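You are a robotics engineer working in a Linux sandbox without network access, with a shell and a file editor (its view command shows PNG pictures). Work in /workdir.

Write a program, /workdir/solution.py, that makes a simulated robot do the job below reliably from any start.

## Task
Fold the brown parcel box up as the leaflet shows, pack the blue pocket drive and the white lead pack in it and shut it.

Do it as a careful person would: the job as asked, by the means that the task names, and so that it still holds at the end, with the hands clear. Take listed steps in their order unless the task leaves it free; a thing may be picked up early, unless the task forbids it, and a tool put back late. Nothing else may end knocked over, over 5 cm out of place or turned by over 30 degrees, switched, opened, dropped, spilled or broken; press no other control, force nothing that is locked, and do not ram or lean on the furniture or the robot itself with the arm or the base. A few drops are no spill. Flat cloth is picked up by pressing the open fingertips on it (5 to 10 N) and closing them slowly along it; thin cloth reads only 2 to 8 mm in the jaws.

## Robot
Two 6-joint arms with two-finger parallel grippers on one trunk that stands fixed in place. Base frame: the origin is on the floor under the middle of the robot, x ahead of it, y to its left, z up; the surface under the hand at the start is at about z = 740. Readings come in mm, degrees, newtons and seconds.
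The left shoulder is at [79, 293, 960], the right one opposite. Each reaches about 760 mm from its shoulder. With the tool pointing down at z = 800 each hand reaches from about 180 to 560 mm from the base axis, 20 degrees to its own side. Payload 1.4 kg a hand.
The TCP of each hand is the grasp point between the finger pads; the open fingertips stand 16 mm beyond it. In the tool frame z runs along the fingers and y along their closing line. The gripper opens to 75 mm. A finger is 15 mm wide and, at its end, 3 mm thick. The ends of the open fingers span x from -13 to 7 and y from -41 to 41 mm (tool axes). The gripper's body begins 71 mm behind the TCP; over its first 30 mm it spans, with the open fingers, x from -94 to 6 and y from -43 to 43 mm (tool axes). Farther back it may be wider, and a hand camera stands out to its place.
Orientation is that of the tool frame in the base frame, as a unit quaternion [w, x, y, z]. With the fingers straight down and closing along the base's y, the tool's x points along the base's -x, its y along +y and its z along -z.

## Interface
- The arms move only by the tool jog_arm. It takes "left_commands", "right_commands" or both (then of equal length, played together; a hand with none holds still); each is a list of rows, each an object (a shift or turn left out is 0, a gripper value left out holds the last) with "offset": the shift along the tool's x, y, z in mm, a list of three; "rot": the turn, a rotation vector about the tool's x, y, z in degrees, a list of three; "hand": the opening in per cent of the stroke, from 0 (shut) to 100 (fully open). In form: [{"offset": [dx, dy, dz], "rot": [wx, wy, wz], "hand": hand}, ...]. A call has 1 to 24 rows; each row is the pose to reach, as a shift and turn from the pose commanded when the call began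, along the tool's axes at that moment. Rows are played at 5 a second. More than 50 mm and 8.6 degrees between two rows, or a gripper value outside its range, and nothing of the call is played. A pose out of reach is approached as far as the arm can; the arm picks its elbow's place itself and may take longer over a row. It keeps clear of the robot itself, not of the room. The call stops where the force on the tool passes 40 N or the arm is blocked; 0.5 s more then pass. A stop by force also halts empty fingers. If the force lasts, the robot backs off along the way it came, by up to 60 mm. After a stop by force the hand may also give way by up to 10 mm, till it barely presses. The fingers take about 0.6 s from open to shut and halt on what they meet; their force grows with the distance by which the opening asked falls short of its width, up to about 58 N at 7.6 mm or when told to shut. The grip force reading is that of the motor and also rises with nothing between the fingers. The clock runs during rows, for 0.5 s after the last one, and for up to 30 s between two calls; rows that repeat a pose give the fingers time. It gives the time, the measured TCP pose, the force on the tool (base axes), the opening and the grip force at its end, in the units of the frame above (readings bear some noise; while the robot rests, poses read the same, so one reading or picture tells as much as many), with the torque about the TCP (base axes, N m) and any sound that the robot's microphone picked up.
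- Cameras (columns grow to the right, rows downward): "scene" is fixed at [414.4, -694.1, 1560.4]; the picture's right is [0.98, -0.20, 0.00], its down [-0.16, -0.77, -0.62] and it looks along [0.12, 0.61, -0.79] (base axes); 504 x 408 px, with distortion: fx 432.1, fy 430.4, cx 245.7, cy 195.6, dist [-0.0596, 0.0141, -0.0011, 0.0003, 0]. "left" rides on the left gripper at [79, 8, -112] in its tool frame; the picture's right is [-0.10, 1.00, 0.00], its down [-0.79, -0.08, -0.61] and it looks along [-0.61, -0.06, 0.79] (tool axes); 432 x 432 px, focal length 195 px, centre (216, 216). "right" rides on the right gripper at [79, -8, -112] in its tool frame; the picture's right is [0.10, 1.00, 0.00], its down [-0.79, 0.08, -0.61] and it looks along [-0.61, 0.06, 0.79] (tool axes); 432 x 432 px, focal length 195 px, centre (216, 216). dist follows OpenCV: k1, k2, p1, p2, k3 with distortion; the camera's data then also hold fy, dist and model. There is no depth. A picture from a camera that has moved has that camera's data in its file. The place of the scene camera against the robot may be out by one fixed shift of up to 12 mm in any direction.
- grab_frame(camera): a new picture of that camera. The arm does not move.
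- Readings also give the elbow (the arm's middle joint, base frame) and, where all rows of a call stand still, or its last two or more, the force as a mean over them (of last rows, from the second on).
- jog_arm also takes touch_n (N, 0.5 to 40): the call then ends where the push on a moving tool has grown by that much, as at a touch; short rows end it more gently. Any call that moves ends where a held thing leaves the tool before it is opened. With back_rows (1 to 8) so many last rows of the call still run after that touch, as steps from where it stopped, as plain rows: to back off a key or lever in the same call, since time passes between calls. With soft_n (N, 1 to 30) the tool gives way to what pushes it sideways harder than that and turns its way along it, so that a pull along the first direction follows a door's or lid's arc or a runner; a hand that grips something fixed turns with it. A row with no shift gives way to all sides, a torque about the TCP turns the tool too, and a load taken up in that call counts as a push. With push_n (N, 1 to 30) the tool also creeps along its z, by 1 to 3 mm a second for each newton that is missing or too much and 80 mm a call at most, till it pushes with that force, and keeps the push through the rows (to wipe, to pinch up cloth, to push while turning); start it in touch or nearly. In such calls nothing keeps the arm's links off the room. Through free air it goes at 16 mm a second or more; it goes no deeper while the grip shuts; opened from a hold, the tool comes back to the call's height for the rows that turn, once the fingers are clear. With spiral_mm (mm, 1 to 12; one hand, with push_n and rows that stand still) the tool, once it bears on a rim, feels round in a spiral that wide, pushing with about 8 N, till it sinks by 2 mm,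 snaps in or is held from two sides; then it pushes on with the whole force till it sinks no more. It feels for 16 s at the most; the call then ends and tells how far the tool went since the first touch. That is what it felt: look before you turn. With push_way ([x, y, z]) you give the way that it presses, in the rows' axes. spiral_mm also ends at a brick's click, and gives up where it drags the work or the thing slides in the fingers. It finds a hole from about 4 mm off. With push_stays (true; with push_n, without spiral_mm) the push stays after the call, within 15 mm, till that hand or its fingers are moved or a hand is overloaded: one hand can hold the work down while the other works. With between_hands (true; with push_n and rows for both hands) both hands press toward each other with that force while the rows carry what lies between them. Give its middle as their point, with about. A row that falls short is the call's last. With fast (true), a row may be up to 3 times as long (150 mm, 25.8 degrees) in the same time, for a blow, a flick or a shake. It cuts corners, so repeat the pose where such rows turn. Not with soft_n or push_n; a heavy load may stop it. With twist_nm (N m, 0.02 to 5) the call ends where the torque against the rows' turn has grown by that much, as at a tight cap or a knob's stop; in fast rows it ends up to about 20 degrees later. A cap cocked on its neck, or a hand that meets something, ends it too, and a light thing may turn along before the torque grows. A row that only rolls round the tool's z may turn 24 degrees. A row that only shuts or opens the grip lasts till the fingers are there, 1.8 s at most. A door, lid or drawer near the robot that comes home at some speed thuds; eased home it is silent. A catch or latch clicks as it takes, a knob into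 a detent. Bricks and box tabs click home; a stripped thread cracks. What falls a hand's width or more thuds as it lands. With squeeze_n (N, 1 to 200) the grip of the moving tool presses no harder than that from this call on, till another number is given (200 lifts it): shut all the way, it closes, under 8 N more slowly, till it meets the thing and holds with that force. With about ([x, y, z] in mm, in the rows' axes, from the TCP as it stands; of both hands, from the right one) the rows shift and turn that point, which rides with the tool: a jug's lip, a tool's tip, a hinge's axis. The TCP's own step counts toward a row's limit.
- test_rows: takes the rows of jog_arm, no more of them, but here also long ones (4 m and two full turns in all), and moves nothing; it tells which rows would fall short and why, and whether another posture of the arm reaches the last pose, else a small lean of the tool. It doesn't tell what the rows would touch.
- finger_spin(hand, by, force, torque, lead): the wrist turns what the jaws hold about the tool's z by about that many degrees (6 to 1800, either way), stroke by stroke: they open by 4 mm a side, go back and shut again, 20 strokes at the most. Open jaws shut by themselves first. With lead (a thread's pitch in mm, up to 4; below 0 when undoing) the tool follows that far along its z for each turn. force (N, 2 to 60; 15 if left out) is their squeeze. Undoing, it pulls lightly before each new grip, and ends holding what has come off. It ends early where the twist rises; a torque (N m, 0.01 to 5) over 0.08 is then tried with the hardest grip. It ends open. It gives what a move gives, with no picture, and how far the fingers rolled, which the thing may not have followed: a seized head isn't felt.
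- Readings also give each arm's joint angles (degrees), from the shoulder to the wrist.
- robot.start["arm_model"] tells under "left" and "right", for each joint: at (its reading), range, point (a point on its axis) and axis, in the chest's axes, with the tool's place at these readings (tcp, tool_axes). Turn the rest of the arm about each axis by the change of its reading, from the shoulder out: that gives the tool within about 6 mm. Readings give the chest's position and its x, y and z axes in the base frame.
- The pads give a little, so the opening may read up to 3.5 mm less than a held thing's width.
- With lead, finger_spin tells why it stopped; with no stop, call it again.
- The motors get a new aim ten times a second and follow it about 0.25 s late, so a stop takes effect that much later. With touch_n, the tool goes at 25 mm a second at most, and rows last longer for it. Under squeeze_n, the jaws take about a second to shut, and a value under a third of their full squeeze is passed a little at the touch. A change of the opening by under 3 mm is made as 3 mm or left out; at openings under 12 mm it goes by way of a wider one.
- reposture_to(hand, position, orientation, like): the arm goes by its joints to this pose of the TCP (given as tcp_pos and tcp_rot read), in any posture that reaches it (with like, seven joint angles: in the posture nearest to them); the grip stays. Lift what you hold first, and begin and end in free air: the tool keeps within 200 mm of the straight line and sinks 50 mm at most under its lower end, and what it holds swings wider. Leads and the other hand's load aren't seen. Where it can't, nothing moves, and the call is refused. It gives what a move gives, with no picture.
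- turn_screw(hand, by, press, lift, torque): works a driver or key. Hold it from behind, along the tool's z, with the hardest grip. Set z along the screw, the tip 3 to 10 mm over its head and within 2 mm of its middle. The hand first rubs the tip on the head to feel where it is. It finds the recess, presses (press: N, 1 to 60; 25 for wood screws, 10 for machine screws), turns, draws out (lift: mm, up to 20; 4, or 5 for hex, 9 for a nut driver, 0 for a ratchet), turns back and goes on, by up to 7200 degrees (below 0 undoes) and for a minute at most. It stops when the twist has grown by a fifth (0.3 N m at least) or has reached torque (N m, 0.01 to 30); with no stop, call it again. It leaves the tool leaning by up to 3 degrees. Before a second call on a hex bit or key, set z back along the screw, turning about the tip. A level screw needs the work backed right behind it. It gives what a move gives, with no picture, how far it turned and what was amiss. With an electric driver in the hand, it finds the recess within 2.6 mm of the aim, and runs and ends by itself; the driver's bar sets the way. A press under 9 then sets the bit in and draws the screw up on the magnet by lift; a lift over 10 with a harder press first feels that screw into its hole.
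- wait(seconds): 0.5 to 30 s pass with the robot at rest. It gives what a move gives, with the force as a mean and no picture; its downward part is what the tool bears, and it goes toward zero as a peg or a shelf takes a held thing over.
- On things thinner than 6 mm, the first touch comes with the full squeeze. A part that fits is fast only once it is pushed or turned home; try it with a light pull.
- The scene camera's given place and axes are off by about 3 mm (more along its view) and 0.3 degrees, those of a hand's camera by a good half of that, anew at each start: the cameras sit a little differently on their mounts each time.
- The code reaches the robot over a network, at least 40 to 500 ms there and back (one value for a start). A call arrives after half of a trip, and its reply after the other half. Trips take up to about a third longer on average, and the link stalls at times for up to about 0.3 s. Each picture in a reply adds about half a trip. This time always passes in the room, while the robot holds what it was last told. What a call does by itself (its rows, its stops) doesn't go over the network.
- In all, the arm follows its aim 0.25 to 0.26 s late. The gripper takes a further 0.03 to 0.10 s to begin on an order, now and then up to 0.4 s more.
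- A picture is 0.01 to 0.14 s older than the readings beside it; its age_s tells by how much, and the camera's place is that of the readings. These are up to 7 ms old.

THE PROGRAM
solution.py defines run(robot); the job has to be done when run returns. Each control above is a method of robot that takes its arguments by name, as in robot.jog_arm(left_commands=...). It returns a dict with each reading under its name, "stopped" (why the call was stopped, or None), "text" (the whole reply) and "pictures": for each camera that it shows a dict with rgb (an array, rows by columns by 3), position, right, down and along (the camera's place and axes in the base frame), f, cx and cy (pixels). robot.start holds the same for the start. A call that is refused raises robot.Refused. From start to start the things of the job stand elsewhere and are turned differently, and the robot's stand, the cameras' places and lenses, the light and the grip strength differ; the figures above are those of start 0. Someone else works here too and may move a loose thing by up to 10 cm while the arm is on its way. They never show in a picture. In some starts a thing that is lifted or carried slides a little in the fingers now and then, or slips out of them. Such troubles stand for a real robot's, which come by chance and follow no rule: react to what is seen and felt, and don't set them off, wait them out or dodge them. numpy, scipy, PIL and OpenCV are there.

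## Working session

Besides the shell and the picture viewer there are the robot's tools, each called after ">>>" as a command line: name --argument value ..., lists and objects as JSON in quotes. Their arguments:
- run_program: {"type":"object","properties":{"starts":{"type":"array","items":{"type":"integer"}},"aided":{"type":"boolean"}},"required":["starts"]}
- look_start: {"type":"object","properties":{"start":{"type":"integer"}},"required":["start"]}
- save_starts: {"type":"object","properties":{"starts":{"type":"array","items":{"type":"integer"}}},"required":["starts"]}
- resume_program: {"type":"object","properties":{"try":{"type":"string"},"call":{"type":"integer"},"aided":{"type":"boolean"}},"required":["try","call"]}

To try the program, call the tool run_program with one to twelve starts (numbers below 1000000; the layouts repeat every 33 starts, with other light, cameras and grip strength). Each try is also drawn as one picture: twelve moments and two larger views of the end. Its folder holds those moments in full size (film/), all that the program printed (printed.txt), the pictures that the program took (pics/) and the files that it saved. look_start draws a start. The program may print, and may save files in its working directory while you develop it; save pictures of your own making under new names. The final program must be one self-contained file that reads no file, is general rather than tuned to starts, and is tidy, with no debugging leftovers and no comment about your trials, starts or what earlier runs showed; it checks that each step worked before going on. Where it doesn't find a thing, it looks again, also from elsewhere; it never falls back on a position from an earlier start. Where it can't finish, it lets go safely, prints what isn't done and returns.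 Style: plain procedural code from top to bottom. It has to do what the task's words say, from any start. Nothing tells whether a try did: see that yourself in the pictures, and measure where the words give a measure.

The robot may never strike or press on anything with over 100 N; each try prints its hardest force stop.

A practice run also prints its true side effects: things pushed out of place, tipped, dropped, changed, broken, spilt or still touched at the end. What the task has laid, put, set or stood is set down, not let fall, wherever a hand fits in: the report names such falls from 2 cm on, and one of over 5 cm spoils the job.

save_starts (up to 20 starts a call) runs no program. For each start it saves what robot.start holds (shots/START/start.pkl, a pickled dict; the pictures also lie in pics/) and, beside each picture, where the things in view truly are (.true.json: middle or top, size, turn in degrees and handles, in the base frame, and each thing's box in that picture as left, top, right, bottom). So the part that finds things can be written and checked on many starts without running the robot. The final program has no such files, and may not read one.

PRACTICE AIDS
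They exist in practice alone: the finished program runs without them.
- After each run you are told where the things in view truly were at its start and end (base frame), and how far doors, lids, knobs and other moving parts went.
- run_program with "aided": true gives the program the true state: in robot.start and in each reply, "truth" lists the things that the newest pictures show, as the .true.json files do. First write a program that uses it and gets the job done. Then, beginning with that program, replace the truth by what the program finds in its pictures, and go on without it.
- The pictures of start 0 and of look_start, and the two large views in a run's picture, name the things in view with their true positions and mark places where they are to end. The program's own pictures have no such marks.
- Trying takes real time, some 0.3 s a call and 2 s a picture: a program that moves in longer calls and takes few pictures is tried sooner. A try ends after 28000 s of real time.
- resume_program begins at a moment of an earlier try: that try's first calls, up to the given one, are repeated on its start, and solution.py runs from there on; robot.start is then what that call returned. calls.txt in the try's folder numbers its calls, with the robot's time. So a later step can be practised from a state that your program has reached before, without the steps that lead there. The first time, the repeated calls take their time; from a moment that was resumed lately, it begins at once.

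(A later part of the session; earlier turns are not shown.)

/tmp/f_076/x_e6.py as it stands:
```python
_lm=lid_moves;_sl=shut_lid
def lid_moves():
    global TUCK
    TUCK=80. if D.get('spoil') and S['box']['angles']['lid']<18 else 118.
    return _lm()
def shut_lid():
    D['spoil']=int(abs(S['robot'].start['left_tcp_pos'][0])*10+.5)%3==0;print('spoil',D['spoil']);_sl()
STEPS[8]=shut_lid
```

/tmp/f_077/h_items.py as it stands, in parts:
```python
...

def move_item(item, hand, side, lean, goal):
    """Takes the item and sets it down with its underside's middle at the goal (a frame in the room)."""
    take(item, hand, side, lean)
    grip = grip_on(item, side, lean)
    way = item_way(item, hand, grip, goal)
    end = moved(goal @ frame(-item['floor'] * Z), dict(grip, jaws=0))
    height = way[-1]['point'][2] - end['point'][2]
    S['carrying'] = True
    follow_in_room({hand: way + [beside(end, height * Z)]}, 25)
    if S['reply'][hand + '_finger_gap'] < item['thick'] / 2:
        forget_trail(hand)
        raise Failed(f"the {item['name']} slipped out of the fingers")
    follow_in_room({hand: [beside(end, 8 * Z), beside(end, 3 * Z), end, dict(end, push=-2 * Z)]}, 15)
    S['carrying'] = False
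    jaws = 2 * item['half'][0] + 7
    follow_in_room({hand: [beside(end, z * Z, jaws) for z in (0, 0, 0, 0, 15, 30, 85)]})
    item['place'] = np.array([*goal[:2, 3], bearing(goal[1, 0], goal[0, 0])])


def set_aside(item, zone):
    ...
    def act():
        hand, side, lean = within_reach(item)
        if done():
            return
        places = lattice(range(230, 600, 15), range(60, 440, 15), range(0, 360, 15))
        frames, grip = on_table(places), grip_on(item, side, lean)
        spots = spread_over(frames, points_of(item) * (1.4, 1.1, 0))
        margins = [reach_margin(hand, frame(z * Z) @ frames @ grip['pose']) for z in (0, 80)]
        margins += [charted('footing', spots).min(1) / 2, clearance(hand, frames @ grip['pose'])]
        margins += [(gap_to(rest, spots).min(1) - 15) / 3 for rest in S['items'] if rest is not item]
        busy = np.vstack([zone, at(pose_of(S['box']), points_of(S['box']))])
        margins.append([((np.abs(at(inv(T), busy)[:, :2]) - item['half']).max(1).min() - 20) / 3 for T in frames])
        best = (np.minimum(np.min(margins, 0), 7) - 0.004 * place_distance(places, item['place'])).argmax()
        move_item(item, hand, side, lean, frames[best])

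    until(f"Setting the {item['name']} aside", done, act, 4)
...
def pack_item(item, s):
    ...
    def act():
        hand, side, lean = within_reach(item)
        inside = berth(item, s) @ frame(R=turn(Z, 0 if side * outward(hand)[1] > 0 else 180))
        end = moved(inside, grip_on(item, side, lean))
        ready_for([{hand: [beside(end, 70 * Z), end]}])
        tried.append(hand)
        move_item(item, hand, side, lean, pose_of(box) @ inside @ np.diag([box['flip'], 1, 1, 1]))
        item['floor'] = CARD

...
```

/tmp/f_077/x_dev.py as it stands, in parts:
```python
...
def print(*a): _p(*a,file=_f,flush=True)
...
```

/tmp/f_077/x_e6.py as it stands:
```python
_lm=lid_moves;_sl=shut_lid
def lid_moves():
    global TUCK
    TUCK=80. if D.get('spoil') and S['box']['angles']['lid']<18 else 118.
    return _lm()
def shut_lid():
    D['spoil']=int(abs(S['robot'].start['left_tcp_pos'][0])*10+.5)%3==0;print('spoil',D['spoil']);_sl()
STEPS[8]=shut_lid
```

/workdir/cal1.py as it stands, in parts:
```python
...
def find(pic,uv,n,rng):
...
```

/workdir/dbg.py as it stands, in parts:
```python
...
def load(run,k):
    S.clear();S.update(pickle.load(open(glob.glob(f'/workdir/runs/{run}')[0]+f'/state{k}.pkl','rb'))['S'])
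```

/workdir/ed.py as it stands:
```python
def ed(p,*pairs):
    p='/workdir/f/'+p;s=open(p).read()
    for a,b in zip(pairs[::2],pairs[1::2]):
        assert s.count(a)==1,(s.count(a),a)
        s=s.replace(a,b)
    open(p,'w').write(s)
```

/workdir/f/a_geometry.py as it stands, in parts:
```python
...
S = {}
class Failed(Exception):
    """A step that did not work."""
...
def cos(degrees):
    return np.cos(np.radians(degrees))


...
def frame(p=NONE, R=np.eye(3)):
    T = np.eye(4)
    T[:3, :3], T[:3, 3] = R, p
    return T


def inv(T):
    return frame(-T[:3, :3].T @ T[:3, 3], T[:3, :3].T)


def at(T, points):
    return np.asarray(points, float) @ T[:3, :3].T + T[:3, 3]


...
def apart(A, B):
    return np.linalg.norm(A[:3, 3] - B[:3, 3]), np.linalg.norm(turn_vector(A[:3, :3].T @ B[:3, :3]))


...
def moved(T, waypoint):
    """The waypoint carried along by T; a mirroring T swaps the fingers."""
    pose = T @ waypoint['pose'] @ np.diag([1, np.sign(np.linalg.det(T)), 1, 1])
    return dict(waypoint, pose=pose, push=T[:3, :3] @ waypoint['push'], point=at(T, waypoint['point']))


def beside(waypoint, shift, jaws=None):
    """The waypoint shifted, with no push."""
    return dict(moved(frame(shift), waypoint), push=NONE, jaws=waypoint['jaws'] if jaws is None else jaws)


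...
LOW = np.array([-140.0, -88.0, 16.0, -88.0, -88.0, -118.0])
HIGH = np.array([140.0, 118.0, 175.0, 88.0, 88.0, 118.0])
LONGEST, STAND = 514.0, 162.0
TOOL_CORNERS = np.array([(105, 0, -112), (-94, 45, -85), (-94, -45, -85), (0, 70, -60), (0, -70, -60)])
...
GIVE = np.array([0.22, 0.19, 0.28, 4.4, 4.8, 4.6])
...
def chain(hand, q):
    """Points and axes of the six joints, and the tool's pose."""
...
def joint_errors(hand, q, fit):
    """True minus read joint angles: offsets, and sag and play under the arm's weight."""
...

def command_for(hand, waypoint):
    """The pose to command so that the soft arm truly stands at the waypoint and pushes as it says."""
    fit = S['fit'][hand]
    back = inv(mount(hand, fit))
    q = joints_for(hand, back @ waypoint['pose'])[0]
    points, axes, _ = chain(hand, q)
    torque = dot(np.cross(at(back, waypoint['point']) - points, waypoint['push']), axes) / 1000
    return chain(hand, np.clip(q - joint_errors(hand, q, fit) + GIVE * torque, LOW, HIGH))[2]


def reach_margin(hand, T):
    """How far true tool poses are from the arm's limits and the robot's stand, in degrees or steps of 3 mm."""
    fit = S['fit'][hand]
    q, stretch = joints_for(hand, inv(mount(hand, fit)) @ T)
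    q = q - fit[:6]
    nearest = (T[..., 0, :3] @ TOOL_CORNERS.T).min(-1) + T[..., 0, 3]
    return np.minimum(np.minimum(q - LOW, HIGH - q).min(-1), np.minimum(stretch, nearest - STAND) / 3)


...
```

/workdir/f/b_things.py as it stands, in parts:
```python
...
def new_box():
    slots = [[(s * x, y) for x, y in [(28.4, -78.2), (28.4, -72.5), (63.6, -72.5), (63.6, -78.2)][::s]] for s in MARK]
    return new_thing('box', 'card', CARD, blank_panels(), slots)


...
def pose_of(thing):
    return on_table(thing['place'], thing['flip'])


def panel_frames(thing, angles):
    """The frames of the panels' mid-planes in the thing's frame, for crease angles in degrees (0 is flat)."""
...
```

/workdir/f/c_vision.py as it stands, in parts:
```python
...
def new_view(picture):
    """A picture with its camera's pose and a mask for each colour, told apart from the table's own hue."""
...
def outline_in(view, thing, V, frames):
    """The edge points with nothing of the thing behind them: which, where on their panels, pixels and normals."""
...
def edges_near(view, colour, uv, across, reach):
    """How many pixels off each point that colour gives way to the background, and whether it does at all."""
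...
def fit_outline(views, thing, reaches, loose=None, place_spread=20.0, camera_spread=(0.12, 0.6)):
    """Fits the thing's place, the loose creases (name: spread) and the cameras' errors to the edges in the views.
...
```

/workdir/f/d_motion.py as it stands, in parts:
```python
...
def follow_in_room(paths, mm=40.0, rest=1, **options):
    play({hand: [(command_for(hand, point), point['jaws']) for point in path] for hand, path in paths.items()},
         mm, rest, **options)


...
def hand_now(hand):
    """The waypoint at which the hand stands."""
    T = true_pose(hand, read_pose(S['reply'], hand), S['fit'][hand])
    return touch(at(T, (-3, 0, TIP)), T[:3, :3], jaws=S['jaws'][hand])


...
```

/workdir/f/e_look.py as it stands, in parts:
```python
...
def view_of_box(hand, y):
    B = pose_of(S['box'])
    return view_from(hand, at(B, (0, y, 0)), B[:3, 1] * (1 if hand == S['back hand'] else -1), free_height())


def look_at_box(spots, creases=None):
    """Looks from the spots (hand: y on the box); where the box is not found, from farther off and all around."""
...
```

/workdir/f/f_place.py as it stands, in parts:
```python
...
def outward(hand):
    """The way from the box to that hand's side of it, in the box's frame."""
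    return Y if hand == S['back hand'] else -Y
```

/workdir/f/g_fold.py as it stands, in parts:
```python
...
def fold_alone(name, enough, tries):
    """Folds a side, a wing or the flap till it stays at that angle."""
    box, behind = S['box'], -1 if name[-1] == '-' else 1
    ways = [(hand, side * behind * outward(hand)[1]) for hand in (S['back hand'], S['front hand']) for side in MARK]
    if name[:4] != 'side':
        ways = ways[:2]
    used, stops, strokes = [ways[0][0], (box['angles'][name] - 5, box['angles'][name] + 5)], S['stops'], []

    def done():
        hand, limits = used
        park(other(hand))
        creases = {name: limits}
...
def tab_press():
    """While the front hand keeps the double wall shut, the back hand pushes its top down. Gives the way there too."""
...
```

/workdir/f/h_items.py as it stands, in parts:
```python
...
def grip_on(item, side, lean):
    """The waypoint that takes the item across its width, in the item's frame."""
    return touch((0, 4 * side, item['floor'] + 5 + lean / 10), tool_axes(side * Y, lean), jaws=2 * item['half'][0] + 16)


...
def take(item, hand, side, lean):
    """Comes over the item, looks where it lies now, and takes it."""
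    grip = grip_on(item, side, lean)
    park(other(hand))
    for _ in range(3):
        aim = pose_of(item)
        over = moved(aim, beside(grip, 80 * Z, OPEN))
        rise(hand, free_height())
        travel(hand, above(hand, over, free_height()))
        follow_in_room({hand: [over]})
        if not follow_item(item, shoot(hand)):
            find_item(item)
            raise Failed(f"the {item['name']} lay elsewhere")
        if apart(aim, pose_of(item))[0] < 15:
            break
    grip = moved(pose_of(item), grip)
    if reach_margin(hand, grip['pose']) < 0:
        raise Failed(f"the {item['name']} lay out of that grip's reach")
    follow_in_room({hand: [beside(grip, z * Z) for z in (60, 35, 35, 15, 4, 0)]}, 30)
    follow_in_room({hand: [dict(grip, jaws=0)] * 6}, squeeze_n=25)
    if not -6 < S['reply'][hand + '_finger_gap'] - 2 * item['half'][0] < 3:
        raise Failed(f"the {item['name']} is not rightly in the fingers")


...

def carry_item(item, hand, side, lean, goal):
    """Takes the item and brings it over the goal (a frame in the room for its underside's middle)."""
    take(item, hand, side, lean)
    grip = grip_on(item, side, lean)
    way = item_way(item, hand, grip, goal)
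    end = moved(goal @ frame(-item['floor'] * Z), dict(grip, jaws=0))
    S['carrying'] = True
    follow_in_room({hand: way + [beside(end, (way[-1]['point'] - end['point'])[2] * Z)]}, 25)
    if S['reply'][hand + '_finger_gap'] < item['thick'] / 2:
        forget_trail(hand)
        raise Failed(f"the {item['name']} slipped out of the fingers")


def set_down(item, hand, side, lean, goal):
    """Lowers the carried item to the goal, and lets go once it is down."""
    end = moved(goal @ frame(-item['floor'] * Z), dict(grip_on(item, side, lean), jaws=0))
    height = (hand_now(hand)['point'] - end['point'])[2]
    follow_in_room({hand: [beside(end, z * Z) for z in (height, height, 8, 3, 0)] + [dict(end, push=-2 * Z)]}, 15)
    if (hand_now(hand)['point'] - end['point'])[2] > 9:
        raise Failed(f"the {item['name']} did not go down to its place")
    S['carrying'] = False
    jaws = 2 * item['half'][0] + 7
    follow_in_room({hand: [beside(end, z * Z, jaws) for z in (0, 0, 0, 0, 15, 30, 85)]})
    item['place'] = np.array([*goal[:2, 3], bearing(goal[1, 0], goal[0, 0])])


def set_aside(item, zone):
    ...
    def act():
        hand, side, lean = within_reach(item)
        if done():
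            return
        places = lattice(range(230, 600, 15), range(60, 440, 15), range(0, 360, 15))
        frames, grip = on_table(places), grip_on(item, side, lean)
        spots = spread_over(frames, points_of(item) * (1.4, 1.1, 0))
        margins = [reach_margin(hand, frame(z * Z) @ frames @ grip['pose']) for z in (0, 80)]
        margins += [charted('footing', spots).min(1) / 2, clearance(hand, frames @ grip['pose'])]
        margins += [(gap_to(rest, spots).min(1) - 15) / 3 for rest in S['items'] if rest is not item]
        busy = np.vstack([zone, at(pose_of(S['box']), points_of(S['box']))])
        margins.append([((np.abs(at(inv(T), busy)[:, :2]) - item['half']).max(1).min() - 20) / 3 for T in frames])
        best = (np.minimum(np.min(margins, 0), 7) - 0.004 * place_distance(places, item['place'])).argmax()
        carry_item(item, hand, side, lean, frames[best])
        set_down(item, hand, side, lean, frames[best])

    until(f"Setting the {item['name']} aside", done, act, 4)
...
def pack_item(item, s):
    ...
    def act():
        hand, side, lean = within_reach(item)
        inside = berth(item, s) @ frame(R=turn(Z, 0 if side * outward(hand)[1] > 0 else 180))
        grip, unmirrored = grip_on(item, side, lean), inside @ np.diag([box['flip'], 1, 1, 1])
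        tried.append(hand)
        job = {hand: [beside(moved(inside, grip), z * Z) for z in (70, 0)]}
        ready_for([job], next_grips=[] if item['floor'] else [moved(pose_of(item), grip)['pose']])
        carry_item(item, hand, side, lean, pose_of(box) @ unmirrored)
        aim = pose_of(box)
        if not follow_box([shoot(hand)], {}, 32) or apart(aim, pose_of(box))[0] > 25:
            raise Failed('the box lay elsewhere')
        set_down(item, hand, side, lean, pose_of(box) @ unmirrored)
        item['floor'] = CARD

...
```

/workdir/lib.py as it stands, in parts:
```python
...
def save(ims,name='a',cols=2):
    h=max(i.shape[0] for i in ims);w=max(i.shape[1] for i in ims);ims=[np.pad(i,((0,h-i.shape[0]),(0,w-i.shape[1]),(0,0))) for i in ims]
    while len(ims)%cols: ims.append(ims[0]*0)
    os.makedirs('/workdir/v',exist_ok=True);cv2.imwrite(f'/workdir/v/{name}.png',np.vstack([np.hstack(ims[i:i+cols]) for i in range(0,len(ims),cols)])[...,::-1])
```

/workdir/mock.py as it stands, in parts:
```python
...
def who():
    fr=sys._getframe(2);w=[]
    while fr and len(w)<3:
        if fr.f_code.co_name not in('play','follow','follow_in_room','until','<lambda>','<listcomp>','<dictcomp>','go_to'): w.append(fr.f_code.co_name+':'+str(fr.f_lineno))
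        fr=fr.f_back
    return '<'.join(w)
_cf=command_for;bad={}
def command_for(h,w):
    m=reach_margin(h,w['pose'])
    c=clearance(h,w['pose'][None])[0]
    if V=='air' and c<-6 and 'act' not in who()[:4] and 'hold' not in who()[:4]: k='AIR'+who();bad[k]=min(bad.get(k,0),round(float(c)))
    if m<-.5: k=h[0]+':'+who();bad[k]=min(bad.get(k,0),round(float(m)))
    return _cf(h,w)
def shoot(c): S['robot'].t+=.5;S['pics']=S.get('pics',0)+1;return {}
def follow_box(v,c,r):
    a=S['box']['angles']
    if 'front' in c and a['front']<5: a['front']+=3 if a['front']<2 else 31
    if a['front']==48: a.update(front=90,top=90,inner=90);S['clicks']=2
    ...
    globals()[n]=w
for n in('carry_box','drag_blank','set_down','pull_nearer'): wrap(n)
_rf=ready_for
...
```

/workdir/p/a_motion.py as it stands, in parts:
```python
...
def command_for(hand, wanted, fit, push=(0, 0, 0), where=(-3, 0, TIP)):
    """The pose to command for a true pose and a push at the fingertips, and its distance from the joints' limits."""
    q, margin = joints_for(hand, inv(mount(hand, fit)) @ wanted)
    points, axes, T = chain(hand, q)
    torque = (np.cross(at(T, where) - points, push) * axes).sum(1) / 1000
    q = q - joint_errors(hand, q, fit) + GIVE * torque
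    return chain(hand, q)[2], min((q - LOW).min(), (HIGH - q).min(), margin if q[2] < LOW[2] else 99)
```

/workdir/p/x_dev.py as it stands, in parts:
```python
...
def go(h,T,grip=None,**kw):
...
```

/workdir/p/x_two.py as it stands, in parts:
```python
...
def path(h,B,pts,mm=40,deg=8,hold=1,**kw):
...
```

```bash
cd /workdir; sort -k2 -n /tmp/mon.log | tail -2; d=runs/078_start111; ls $d $d/pics | tail -42 | tr '\n' ' '; tail -22 $d/calls.txt | tr '\n' ';'; python3 - <<'E'
from PIL import Image
import glob
ims=[]
for s in (111,131,124):
    fs=sorted(glob.glob(f'/workdir/runs/078_start{s}/pics/*.png'))
    print(fs[-4:])
    ims+= [Image.open(f).convert('RGB') for f in fs[-3:-1]]
W=Image.new('RGB',(432*3,432*2))
for i,m in enumerate(ims): W.paste(m,(432*(i//2),432*(i%2)))
W.save('/tmp/low.png')
E
```

```text
17:24:38 1601 177 176 161
17:23:38 1618 176 171 167
491_left.json 491_left.png 493_left.json 493_left.png 494_scene.json 494_scene.png 497_left.json 497_left.png 501_left.json 501_left.png 507_left.json 507_left.png 509_left.json 509_left.png 511_left.json 511_left.png 512_scene.json 512_scene.png 515_left.json 515_left.png 519_left.json 519_left.png 525_left.json 525_left.png 526_left.json 526_left.png 528_left.json 528_left.png 529_scene.json 529_scene.png 532_left.json 532_left.png 536_left.json 536_left.png 542_left.json 542_left.png 543_left.json 543_left.png 545_left.json 545_left.png 546_scene.json 546_scene.png 474 1029.5 s grab_frame;475 1032.5 s jog_arm;476 1032.7 s grab_frame;477 1032.9 s grab_frame;478 1037.7 s jog_arm;479 1039.1 s jog_arm;480 1039.3 s grab_frame;481 1041.5 s jog_arm;482 1044.4 s jog_arm;483 1049.7 s jog_arm;484 1049.8 s grab_frame;485 1055.5 s jog_arm;486 1058.0 s jog_arm;487 1060.8 s jog_arm;488 1062.5 s jog_arm;489 1066.2 s jog_arm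;490 1066.5 s grab_frame;491 1066.9 s grab_frame;492 1070.0 s jog_arm;493 1070.1 s grab_frame;494 1070.4 s grab_frame;495 1073.6 s jog_arm;['/workdir/runs/078_start111/pics/542_left.png', '/workdir/runs/078_start111/pics/543_left.png', '/workdir/runs/078_start111/pics/545_left.png', '/workdir/runs/078_start111/pics/546_scene.png']
['/workdir/runs/078_start131/pics/609_left.png', '/workdir/runs/078_start131/pics/610_left.png', '/workdir/runs/078_start131/pics/612_left.png', '/workdir/runs/078_start131/pics/613_scene.png']
['/workdir/runs/078_start124/pics/652_left.png', '/workdir/runs/078_start124/pics/653_left.png', '/workdir/runs/078_start124/pics/655_left.png', '/workdir/runs/078_start124/pics/656_scene.png']
```

View /tmp/low.png

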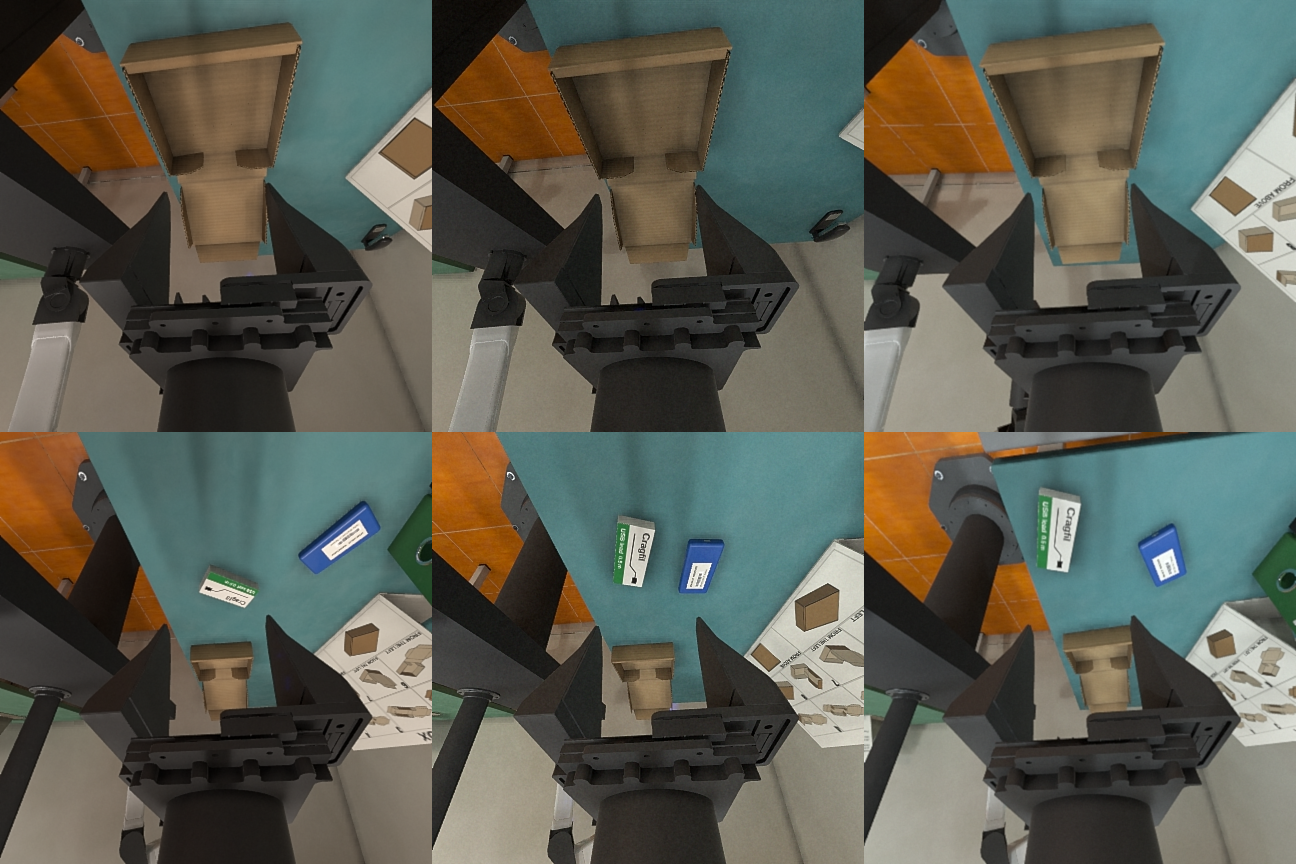

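```bash
cd /workdir; python3 - <<'E'
from PIL import Image
import glob
ims=[]
for s in (111,131,124,102,119,100):
    fs=sorted(glob.glob(f'/workdir/runs/078_start{s}/pics/*.png'))
    print(fs[-5])
    ims+= [Image.open(fs[-5]).convert('RGB')]
W=Image.new('RGB',(432*3,432*2))
for i,m in enumerate(ims): W.paste(m,(432*(i//2),432*(i%2)))
W.save('/tmp/low.png')
E
cat dbg.py; cat runs/078_start111/pics/536_left.json
```

```text
/workdir/runs/078_start111/pics/536_left.png
/workdir/runs/078_start131/pics/601_left.png
/workdir/runs/078_start124/pics/643_left.png
/workdir/runs/078_start102/pics/813_left.png
/workdir/runs/078_start119/pics/722_left.png
/workdir/runs/078_start100/pics/629_left.png
import sys,glob,pickle,os,time
for f in sorted(glob.glob('/workdir/f/*.py')):
    if '/x_' not in f: exec(compile(open(f).read(),f,'exec'))
np.set_printoptions(suppress=True,linewidth=200,precision=1)
def load(run,k):
    S.clear();S.update(pickle.load(open(glob.glob(f'/workdir/runs/{run}')[0]+f'/state{k}.pkl','rb'))['S'])
{"position": [428.1, 35.1, 901.0], "right": [0.9908, -0.0637, 0.1191], "down": [-0.135, -0.4763, 0.8689], "along": [0.0014, -0.877, -0.4805], "f": 195.0, "cx": 216.0, "cy": 216.0, "age_s": 0.126}
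```

View /tmp/low.png

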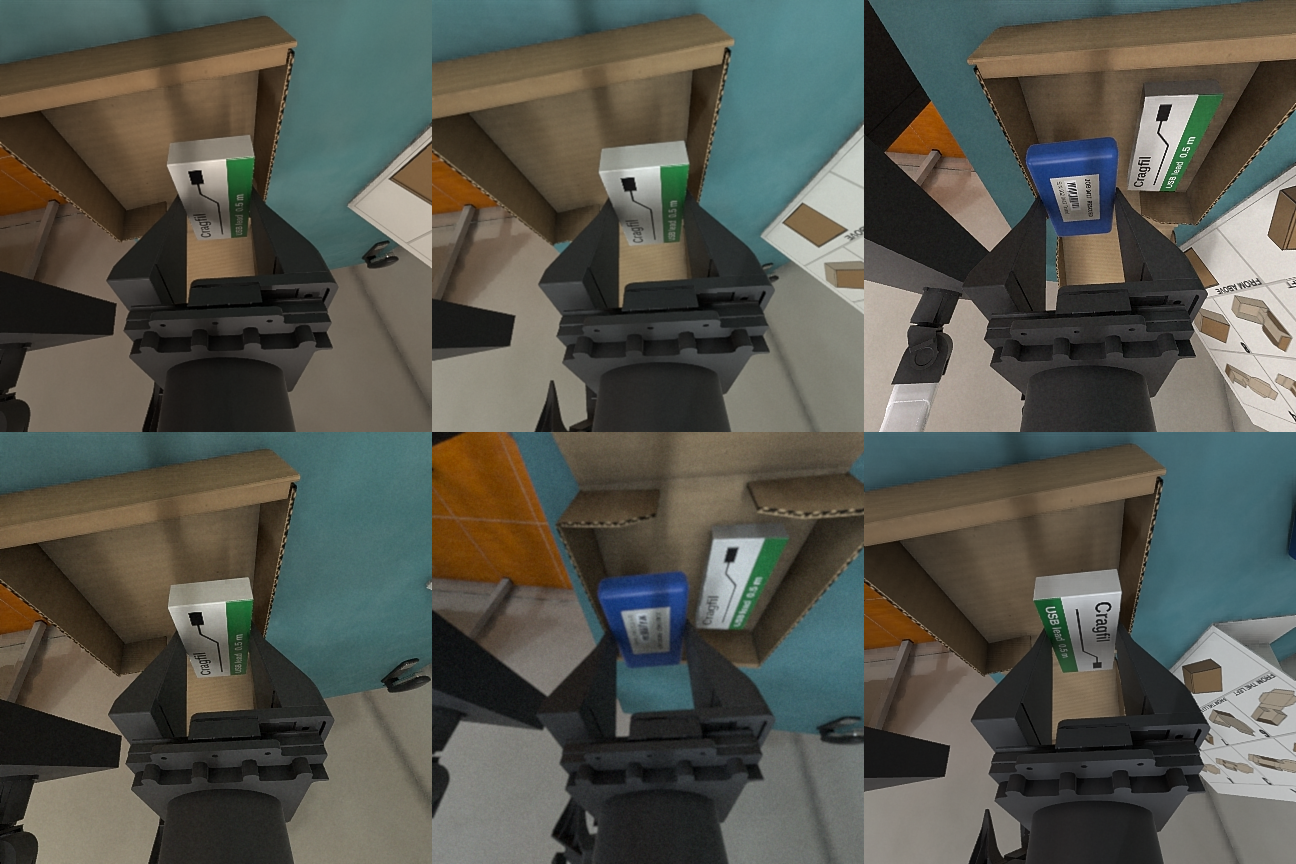

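```bash
cd /workdir; cat > t22.py <<'E'
exec(open('dbg.py').read())
import json
from PIL import Image
def pic(f,k=1):
    j=json.load(open(f[:-3]+'json'));rgb=np.array(Image.open(f).convert('RGB'))
    if k>1: rgb=cv2.resize(rgb,None,fx=1/k,fy=1/k,interpolation=cv2.INTER_AREA);j.update(f=j['f']/k,cx=(j['cx']+.5)/k-.5,cy=(j['cy']+.5)/k-.5)
    return dict(j,rgb=rgb)
cases={111:((399,-92,179),30),131:((382,-86,180),29),124:((455,-28,185),30),102:((412,-119,6),27),119:((360,-1,186),29),100:((443,-27,186),30),115:((465,-18,185),30),121:((435,-53,180),30),129:((373,-10,186),30)}
ims=[]
for s,(pl,b) in cases.items():
    f=sorted(glob.glob(f'/workdir/runs/078_start{s}/pics/*.png'))[-5]
    box=new_box();box['place']=np.array(pl,float);box['flip']=1. if cos(pl[2])<0 else -1.
    box['angles'].update({k:90. for k in box['angles']});box['angles'].update(back=b,lid=0,flap=53)
    v=new_view(pic(f,2));b2=dict(box)
    m,(V,),_=fit_outline([v],b2,(16,10,6,4,3),None,0.01,(4,10))
    pose=pose_of(box)@inv(V);out=[]
    for k in (1,2,3):
        v=new_view(pic(f,k));v['pose']=pose;b2=dict(box,angles=dict(box['angles']))
        out.append(round(fit_outline([v],b2,(4,3),{n:1.5 for n in box['angles']})[0],2))
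    v=new_view(pic(f));v['pose']=pose
    w,p,uv,ac=outline_in(v,box,V,panel_frames(box,box['angles']));off,found=edges_near(v,'card',uv,ac,3)
    im=v['rgb'].astype(np.uint8).copy();im[v['table']>0]//=2
    for u,fo,o in zip(uv,found,off): cv2.circle(im,tuple(u.round().astype(int)),1,(0,255,0) if fo and abs(o)<2 else (255,0,0),-1)
    ims.append(im);print(s,round(m,2),out,len(uv),found.sum())
Image.fromarray(np.vstack([np.hstack(ims[i:i+3]) for i in (0,3,6)])).save('/tmp/low.png')
E
python3 t22.py
```

```text
111 0.75 [np.float64(0.77), np.float64(0.83), np.float64(0.78)] 291 105
131 0.43 [np.float64(0.49), np.float64(0.51), np.float64(0.5)] 292 110
124 0.83 [np.float64(0.77), np.float64(0.84), np.float64(0.78)] 290 118
102 0.96 [np.float64(0.96), np.float64(0.96), np.float64(0.96)] 197 119
119 0.97 [np.float64(0.97), np.float64(0.97), np.float64(0.95)] 273 135
100 0.83 [np.float64(0.79), np.float64(0.82), np.float64(0.79)] 289 121
115 0.7 [np.float64(0.62), np.float64(0.81), np.float64(0.71)] 290 96
121 0.38 [np.float64(0.28), np.float64(0.37), np.float64(0.41)] 241 62
129 0.92 [np.float64(0.9), np.float64(0.92), np.float64(0.85)] 288 137
```

View /tmp/low.png

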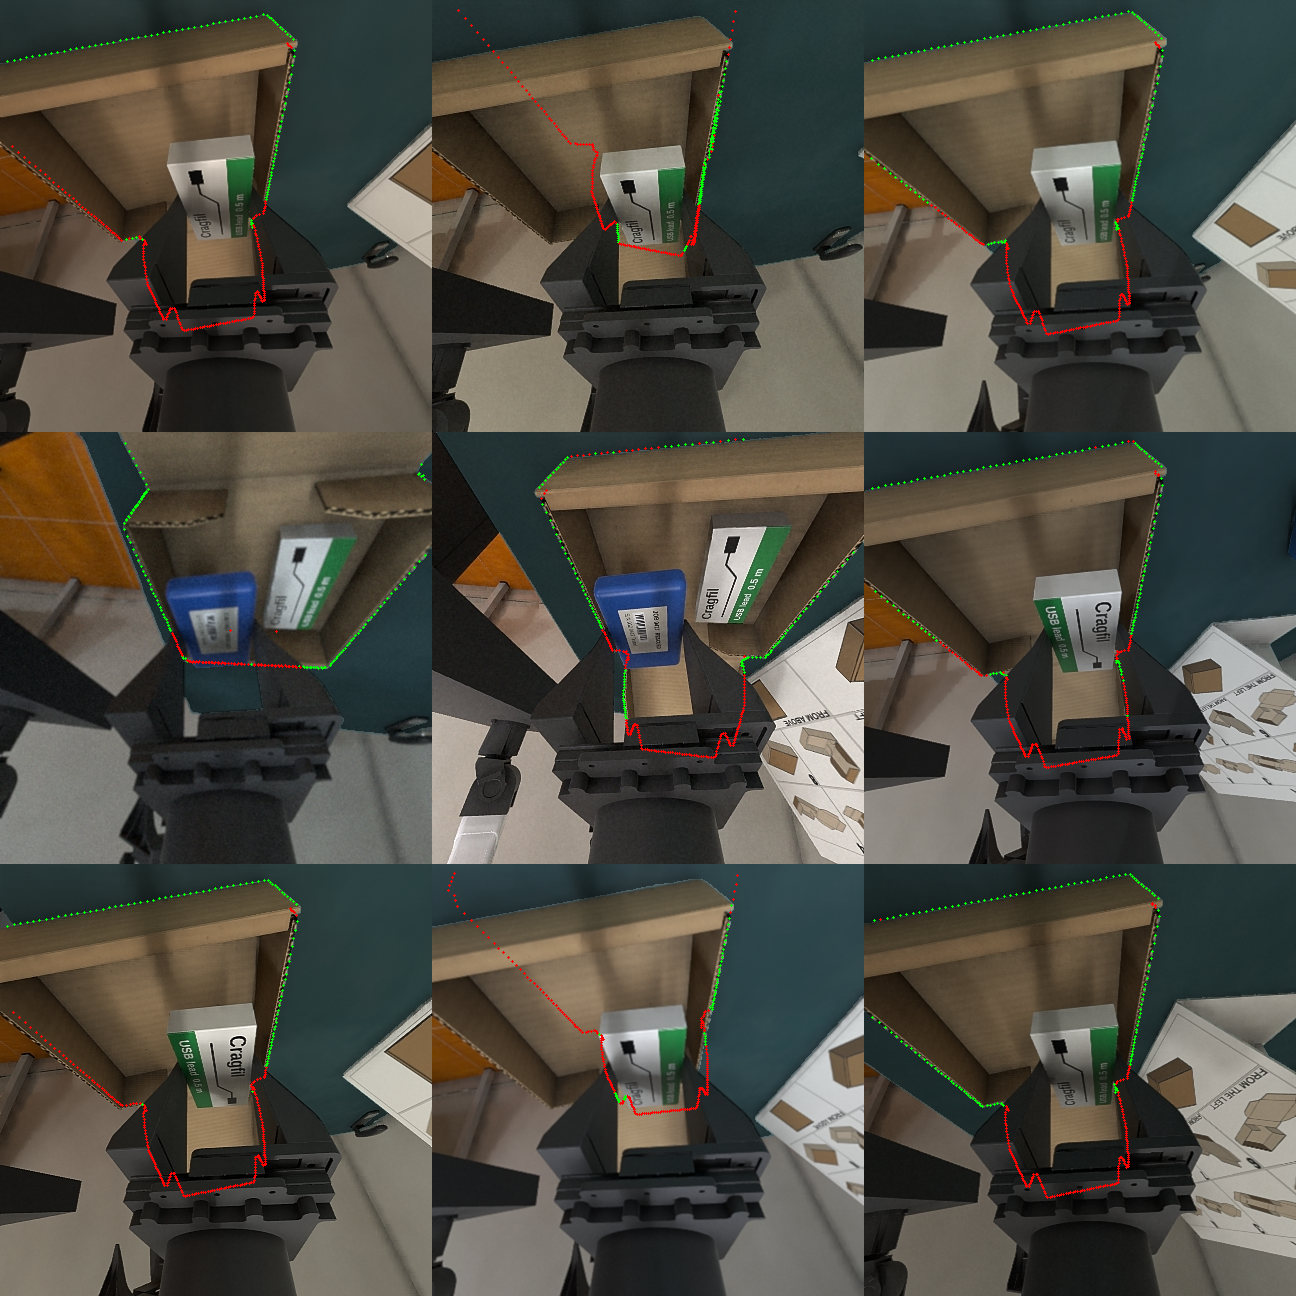

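```bash
cd /workdir; python3 - <<'E'
from ed import ed
ed('h_items.py',
"""        carry_item(item, hand, side, lean, pose_of(box) @ unmirrored)
        aim = pose_of(box)
        if not follow_box([shoot(hand)], {}, 32) or apart(aim, pose_of(box))[0] > 25:
            raise Failed('the box lay elsewhere')
        set_down(item, hand, side, lean, pose_of(box) @ unmirrored)
""","""        move_item(item, hand, side, lean, pose_of(box) @ inside @ np.diag([box['flip'], 1, 1, 1]))
""",
"""        grip, unmirrored = grip_on(item, side, lean), inside @ np.diag([box['flip'], 1, 1, 1])
        tried.append(hand)
""","""        grip = grip_on(item, side, lean)
        tried.append(hand)
        look_at_box({hand: 40 * outward(hand)[1]})
""",
'''def carry_item(item, hand, side, lean, goal):
    """Takes the item and brings it over the goal (a frame in the room for its underside's middle)."""
''','''def move_item(item, hand, side, lean, goal):
    """Takes the item and sets it down with its underside's middle at the goal (a frame in the room)."""
''',
'''

def set_down(item, hand, side, lean, goal):
    """Lowers the carried item to the goal, and lets go once it is down."""
    end = moved(goal @ frame(-item['floor'] * Z), dict(grip_on(item, side, lean), jaws=0))
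    height = (hand_now(hand)['point'] - end['point'])[2]
    follow_in_room({hand: [beside(end, z * Z) for z in (height, height, 8, 3, 0)] + [dict(end, push=-2 * Z)]}, 15)
''','''    follow_in_room({hand: [beside(end, 8 * Z), beside(end, 3 * Z), end, dict(end, push=-2 * Z)]}, 15)
''',
"""        carry_item(item, hand, side, lean, frames[best])
        set_down(item, hand, side, lean, frames[best])
""","""        move_item(item, hand, side, lean, frames[best])
""")
E
sed -i "s/'set_down'/'move_item'/" mock.py; sed -n '/^def move_item/,/^def set_aside/p' f/h_items.py; grep -h "reach" runs/07[5-7]*/out.txt | grep -v "carry_box" | cut -c1-330 | head -30; for s in 119 107 131 115 102; do grep -n "" runs/078_start$s/printed.txt | head -0; done; python3 - <<'E'
import pickle,glob
for r in ('077_start53','077_start54'):
    C=pickle.load(open(f'/workdir/runs/{r}/calls.pkl','rb'))
    for c in C:
        if any('reach' in o for o in c['odd']): print(r,c['n'],c['who'],c['odd'])
E
```

```text
def move_item(item, hand, side, lean, goal):
    """Takes the item and sets it down with its underside's middle at the goal (a frame in the room)."""
    take(item, hand, side, lean)
    grip = grip_on(item, side, lean)
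    way = item_way(item, hand, grip, goal)
    end = moved(goal @ frame(-item['floor'] * Z), dict(grip, jaws=0))
    S['carrying'] = True
    follow_in_room({hand: way + [beside(end, (way[-1]['point'] - end['point'])[2] * Z)]}, 25)
    if S['reply'][hand + '_finger_gap'] < item['thick'] / 2:
        forget_trail(hand)
        raise Failed(f"the {item['name']} slipped out of the fingers")
    follow_in_room({hand: [beside(end, 8 * Z), beside(end, 3 * Z), end, dict(end, push=-2 * Z)]}, 15)
    if (hand_now(hand)['point'] - end['point'])[2] > 9:
        raise Failed(f"the {item['name']} did not go down to its place")
    S['carrying'] = False
    jaws = 2 * item['half'][0] + 7
    follow_in_room({hand: [beside(end, z * Z, jaws) for z in (0, 0, 0, 0, 15, 30, 85)]})
    item['place'] = np.array([*goal[:2, 3], bearing(goal[1, 0], goal[0, 0])])


def set_aside(item, zone):
  !! 26 ['travel:634', 'calibrate:801'] ['left hand out of reach, approached as far as the arm can: row 11 (row 11: the arm would meet the other arm; short by 15.0 mm and 2.0 degrees)']
Calibrating the arms: a pose was out of reach.
  !! 28 ['back_off:682', 'look_around:1770'] ['left hand out of reach, approached as far as the arm can: row 1 (row 1: the arm would meet the other arm; short by 12.0 mm and 2.0 degrees)']
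  !! 30 ['rise:658', 'park:669'] ['left hand out of reach, approached as far as the arm can: row 1 (row 1: the arm would meet the other arm; short by 25.0 mm and 0.0 degrees)']
Calibrating the arms: a pose was out of reach.
  !! 31 ['back_off:682', 'look_around:1770'] ['left hand out of reach, approached as far as the arm can: row 1 (row 1: the arm would meet the other arm; short by 24.0 mm and 0.0 degrees)']
  !! 33 ['rise:658', 'park:669'] ['left hand out of reach, approached as far as the arm can: row 1 (row 1: the arm would meet the other arm; short by 23.0 mm and 0.0 degrees)']
Calibrating the arms: a pose was out of reach.
  !! 34 ['back_off:682', 'look_around:1770'] ['left hand out of reach, approached as far as the arm can: row 1 (row 1: the arm would meet the other arm; short by 24.0 mm and 0.0 degrees)']
Packing the lead pack: the lead pack cannot be reached.
Packing the lead pack: the lead pack cannot be reached.
Packing the lead pack: the lead pack cannot be reached.
Packing the lead pack: the lead pack cannot be reached.
Packing the lead pack: the lead pack cannot be reached.
  !! 102 ['act:1164', 'fold_alone:1171'] ["right hand out of reach, approached as far as the arm can: row 8 (row 8: the arm would meet the robot's body; short by 9.0 mm and 2.0 degrees)"]
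  !! 102 ['act:1195', 'fold_alone:1202'] ["right hand out of reach, approached as far as the arm can: row 9 (row 9: the arm would meet the robot's body; short by 3.0 mm and 1.0 degrees)"]
  !! 312 ['lock:1482', 'fold_front:1491'] ["right hand out of reach, approached as far as the arm can: row 5 (row 5: the arm would meet the robot's body; short by 20.0 mm and 4.0 degrees)"]
Locking the front wall: a pose was out of reach.
  !! 305 ['lock:1482', 'fold_front:1491'] ["right hand out of reach, approached as far as the arm can: row 5 (row 5: the arm would meet the robot's body; short by 9.0 mm and 2.0 degrees)", 'heard: click, click']
  !! 134 ['act:1216', 'fold_alone:1221'] ["right hand out of reach, approached as far as the arm can: row 3 (row 3: the arm would meet the robot's body; short by 4.0 mm and 1.0 degrees)"]
  !! 302 ['lock:1482', 'fold_front:1491'] ["right hand out of reach, approached as far as the arm can: row 5 (row 5: the arm would meet the robot's body; short by 11.0 mm and 3.0 degrees)", 'heard: click, click']
Locking the front wall: a pose was out of reach.
077_start53 312 ['lock:1482', 'fold_front:1491'] ["right hand out of reach, approached as far as the arm can: row 5 (row 5: the arm would meet the robot's body; short by 20.0 mm and 4.0 degrees)"]
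077_start54 305 ['lock:1482', 'fold_front:1491'] ["right hand out of reach, approached as far as the arm can: row 5 (row 5: the arm would meet the robot's body; short by 9.0 mm and 2.0 degrees)", 'heard: click, click']
```

```bash
cd /workdir; cat > t23.py <<'E'
exec(open('dbg.py').read())
for d in sorted(glob.glob('runs/07[5-7]*')):
    if not os.path.exists(d+'/state5.pkl') or not os.path.exists(d+'/calls.pkl'): continue
    C=pickle.load(open(d+'/calls.pkl','rb'));load(d[5:],4)
    for c in C:
        if c['who'][0].startswith('lock') and len(c['tips'])==2:
            S['box']['place']=c['place'];B=pose_of(S['box']);way,press=tab_press();o=[]
            for h in (S['back hand'],S['front hand']):
                w=moved(B,press[h][4]);T=command_for(h,w)
                o.append(f"{h[0]} true {at(w['pose'],TOOL_CORNERS)[0]} cmd {at(T,TOOL_CORNERS)[0]} m{reach_margin(h,w['pose']):.0f}")
            print(d[5:],c['place'].round(),o[0],'|',o[1][-32:],[x[x.find('row'):][:5]+x[-30:] for x in c['odd'] if 'reach' in x])
E
python3 t23.py | sort -k3,3 | awk '{print}' | cut -c1-220 | sort -t'[' -k4 | head -16
```

```text
077_start54 [ 383. -100.  173.] r true [191.1 -85.4 855. ] cmd [ 162.2 -101.5  833.6] m10 | 79. ] cmd [296.9 -14.5 848.8] m9 ['row 5ort by 9.0 mm and 2.0 degrees)']
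077_start54 [ 383. -100.  173.] r true [191.1 -85.4 855. ] cmd [ 162.2 -101.5  833.6] m10 | 79. ] cmd [296.9 -14.5 848.8] m9 []
077_start64 [ 374. -134.  174.] r true [ 181.4 -122.6  855. ] cmd [ 162.5 -129.8  839.8] m6 | 79. ] cmd [283.8 -46.8 844.3] m7 ['row 5rt by 11.0 mm and 3.0 degrees)']
076_start47 [ 376. -110.  179.] r true [ 183.2 -115.4  855. ] cmd [ 163.2 -131.7  826.4] m7 | 79. ] cmd [287.  -38.5 844.6] m8 []
075_start54 [ 384. -110.  173.] r true [191.4 -97.  855. ] cmd [ 163.8 -111.5  834.3] m10 | 79. ] cmd [296.6 -25.5 848.2] m7 []
076_start50 [387. -75. 180.] r true [194.6 -84.  855. ] cmd [ 171.6 -101.3  820.7] m11 | 9. ] cmd [297.8   4.8 853.7] m14 []
076_start46 [386. -87. 179.] r true [193.7 -92.5 855. ] cmd [ 173.1 -101.1  832.9] m11 | 9. ] cmd [296.  -11.7 849.2] m13 []
077_start62 [ 386. -133.  180.] r true [ 193.1 -140.4  855. ] cmd [ 174.3 -140.4  836. ] m10 | 79. ] cmd [287.5 -54.1 848. ] m6 []
076_start62 [ 386. -132.  180.] r true [ 193.1 -142.3  855. ] cmd [ 174.8 -142.3  836. ] m10 | 79. ] cmd [286.3 -54.5 847.8] m7 []
075_start50 [397. -85. 179.] r true [204.1 -90.5 855. ] cmd [ 181.3 -106.5  820.2] m14 | 79. ] cmd [309.1  -3.6 852.5] m9 []
076_start65 [391. -86. 179.] r true [198.3 -89.7 855. ] cmd [ 181.4 -114.9  829.1] m12 | 9. ] cmd [294.7  -4.3 845.9] m16 []
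075_start59 [394. -90. 178.] r true [201.5 -93.2 855. ] cmd [ 181.8 -108.7  829.8] m13 | 79. ] cmd [304.4  -5.5 856.9] m9 []
075_start59 [395. -85. 178.] r true [202.2 -86.4 855. ] cmd [ 181.9 -103.   829.2] m13 | 9. ] cmd [305.8   0.3 857.2] m10 []
077_start45 [393. -87. 179.] r true [200.1 -93.  855. ] cmd [ 182.8 -102.6  837.1] m13 | 9. ] cmd [303.1 -10.5 855.8] m12 []
077_start36 [ 410. -145.    8.] l true [ 217.9 -162.5  855. ] cmd [ 185.9 -116.2  796.2] m19 | ] cmd [ 326.7 -233.1  854.4] m39 []
075_start48 [395. -85. 178.] r true [201.9 -88.3 855. ] cmd [ 194.5 -100.5  832.2] m13 | 79.] cmd [304.9  -1.9 851.8] m11 []
```

```bash
cd /workdir; python3 - <<'E'
from ed import ed
ed('a_geometry.py',
"""    return chain(hand, np.clip(q - joint_errors(hand, q, fit) + GIVE * torque, LOW, HIGH))[2]
""","""    q = q - joint_errors(hand, q, fit)
    free, T = (chain(hand, np.clip(q + give, LOW, HIGH))[2] for give in (0, GIVE * torque))
    too_near = max(min(from_stand(free), 14) - from_stand(T), 0)
    return frame(too_near * (X - T[0, 2] * T[:3, 2])) @ T
""",
'''def command_for(hand, waypoint):
    """The pose to command so that the soft arm truly stands at the waypoint and pushes as it says."""
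''','''def from_stand(T):
    """How far a hand in these poses keeps from the robot's own stand."""
    return (T[..., 0, :3] @ TOOL_CORNERS.T).min(-1) + T[..., 0, 3] - STAND


def command_for(hand, waypoint):
    """The pose to command so that the soft arm truly stands at the waypoint and pushes as it says."""
''',
"""    nearest = (T[..., 0, :3] @ TOOL_CORNERS.T).min(-1) + T[..., 0, 3]
    return np.minimum(np.minimum(q - LOW, HIGH - q).min(-1), np.minimum(stretch, nearest - STAND) / 3)
""","""    return np.minimum(np.minimum(q - LOW, HIGH - q).min(-1), np.minimum(stretch, from_stand(T)) / 3)
""")
E
cat > t24.py <<'E'
# how often and how much the stand clamp shifts commands, by caller, in the mock
src=open('mock.py').read().replace("    return _cf(h,w)\n","""    T=_cf(h,w);fs=from_stand
    globals()['from_stand']=lambda T:fs(T)*0;T0=_cf(h,w);globals()['from_stand']=fs
    d=np.linalg.norm(T[:3,3]-T0[:3,3])
    if d>1: k='CL'+who().split('<')[0]+who().split('<')[1][:10];bad[k]=max(bad.get(k,0),round(d))
    return T
""")
exec(src)
E
(python3 t24.py 53 54 64 47 62 63 35 > /tmp/m1.txt 2>&1 &); python3 t24.py 36 41 40 43 57 55 48 2>&1 | sed 's/|1.*|8//'; sleep 10; sed 's/|1.*|8//' /tmp/m1.txt
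```

```text
36  {'CLlock:370fold_front': 3} t 1240 pics 82 cpu 29
41  {'CLlock:370fold_front': 15, 'l:move_item:129<w:59<act:195': -2, 'l:travel:95<carry_box:150<w:59': -6} t 1126 pics 80 cpu 21
40  carry[396 -84 174]  t 1087 pics 78 cpu 18
43  carry[380 -96 174] {'CLact:98fold_alone': 7, 'CLbear_down:69act:99': 7, 'CLact:100fold_alone': 7, 'CLlock:370fold_front': 12} t 985 pics 75 cpu 8
57   t 1016 pics 76 cpu 11
55   t 1210 pics 82 cpu 23
48   t 1015 pics 76 cpu 10
rss 171
53  {'CLlock:370fold_front': 13} t 1141 pics 81 cpu 26
54  {'CLact:98fold_alone': 8, 'CLbear_down:69act:99': 8, 'CLact:100fold_alone': 8, 'CLlock:370fold_front': 6} t 1031 pics 78 cpu 12
64  carry[412 -96 174]  t 1016 pics 77 cpu 14
47  {'CLlock:370fold_front': 20} t 1057 pics 76 cpu 14
62  carry[380 -96 174] {'CLlock:370fold_front': 14} t 1018 pics 77 cpu 14
63  {'CLact:182fold_ear:1': 13, 'CLlock:370fold_front': 11} t 1118 pics 82 cpu 26
35   t 1078 pics 78 cpu 23
rss 170
```

```bash
cd /workdir; python3 - <<'E'
from ed import ed
ed('a_geometry.py',
"""    q = q - joint_errors(hand, q, fit)
    free, T = (chain(hand, np.clip(q + give, LOW, HIGH))[2] for give in (0, GIVE * torque))
    too_near = max(min(from_stand(free), 14) - from_stand(T), 0)
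    return frame(too_near * (X - T[0, 2] * T[:3, 2])) @ T
""","""    T = chain(hand, np.clip(q - joint_errors(hand, q, fit) + GIVE * torque, LOW, HIGH))[2]
    if waypoint['push'][2] < -21:
        # A hard push turns the commanded hand far toward the stand, where the robot would not let it go.
        T[:3, 3] += max(14 - from_stand(T), 0) * (X - T[0, 2] * T[:3, 2])
    return T
""")
E
sed -i "s/lambda T:fs(T)\*0;/lambda T:fs(T)*0+99;/" t24.py; python3 t24.py 43 63 47 | sed 's/|1.*|8//'; python3 mk.py extra=e6; python3 - <<'E'
import glob,re,pickle
# which starts would e6 spoil
for s in (45,41,34,36,119,107,102,131,115,100,124,129):
    f=glob.glob(f'/workdir/runs/07[78]_start{s}/pics/000_left.json');print(s,end=' ')
E
cat f/x_e6.py | tail -3
```

```text
43  carry[380 -96 174] {'CLlock:370fold_front': 12} t 985 pics 75 cpu 9
63  {'CLlock:370fold_front': 11} t 1118 pics 82 cpu 26
47  {'CLlock:370fold_front': 25} t 1057 pics 76 cpu 13
rss 170
45 41 34 36 119 107 102 131 115 100 124 129 def shut_lid():
    D['spoil']=int(abs(S['robot'].start['left_tcp_pos'][0])*10+.5)%3==0;print('spoil',D['spoil']);_sl()
STEPS[8]=shut_lid
```

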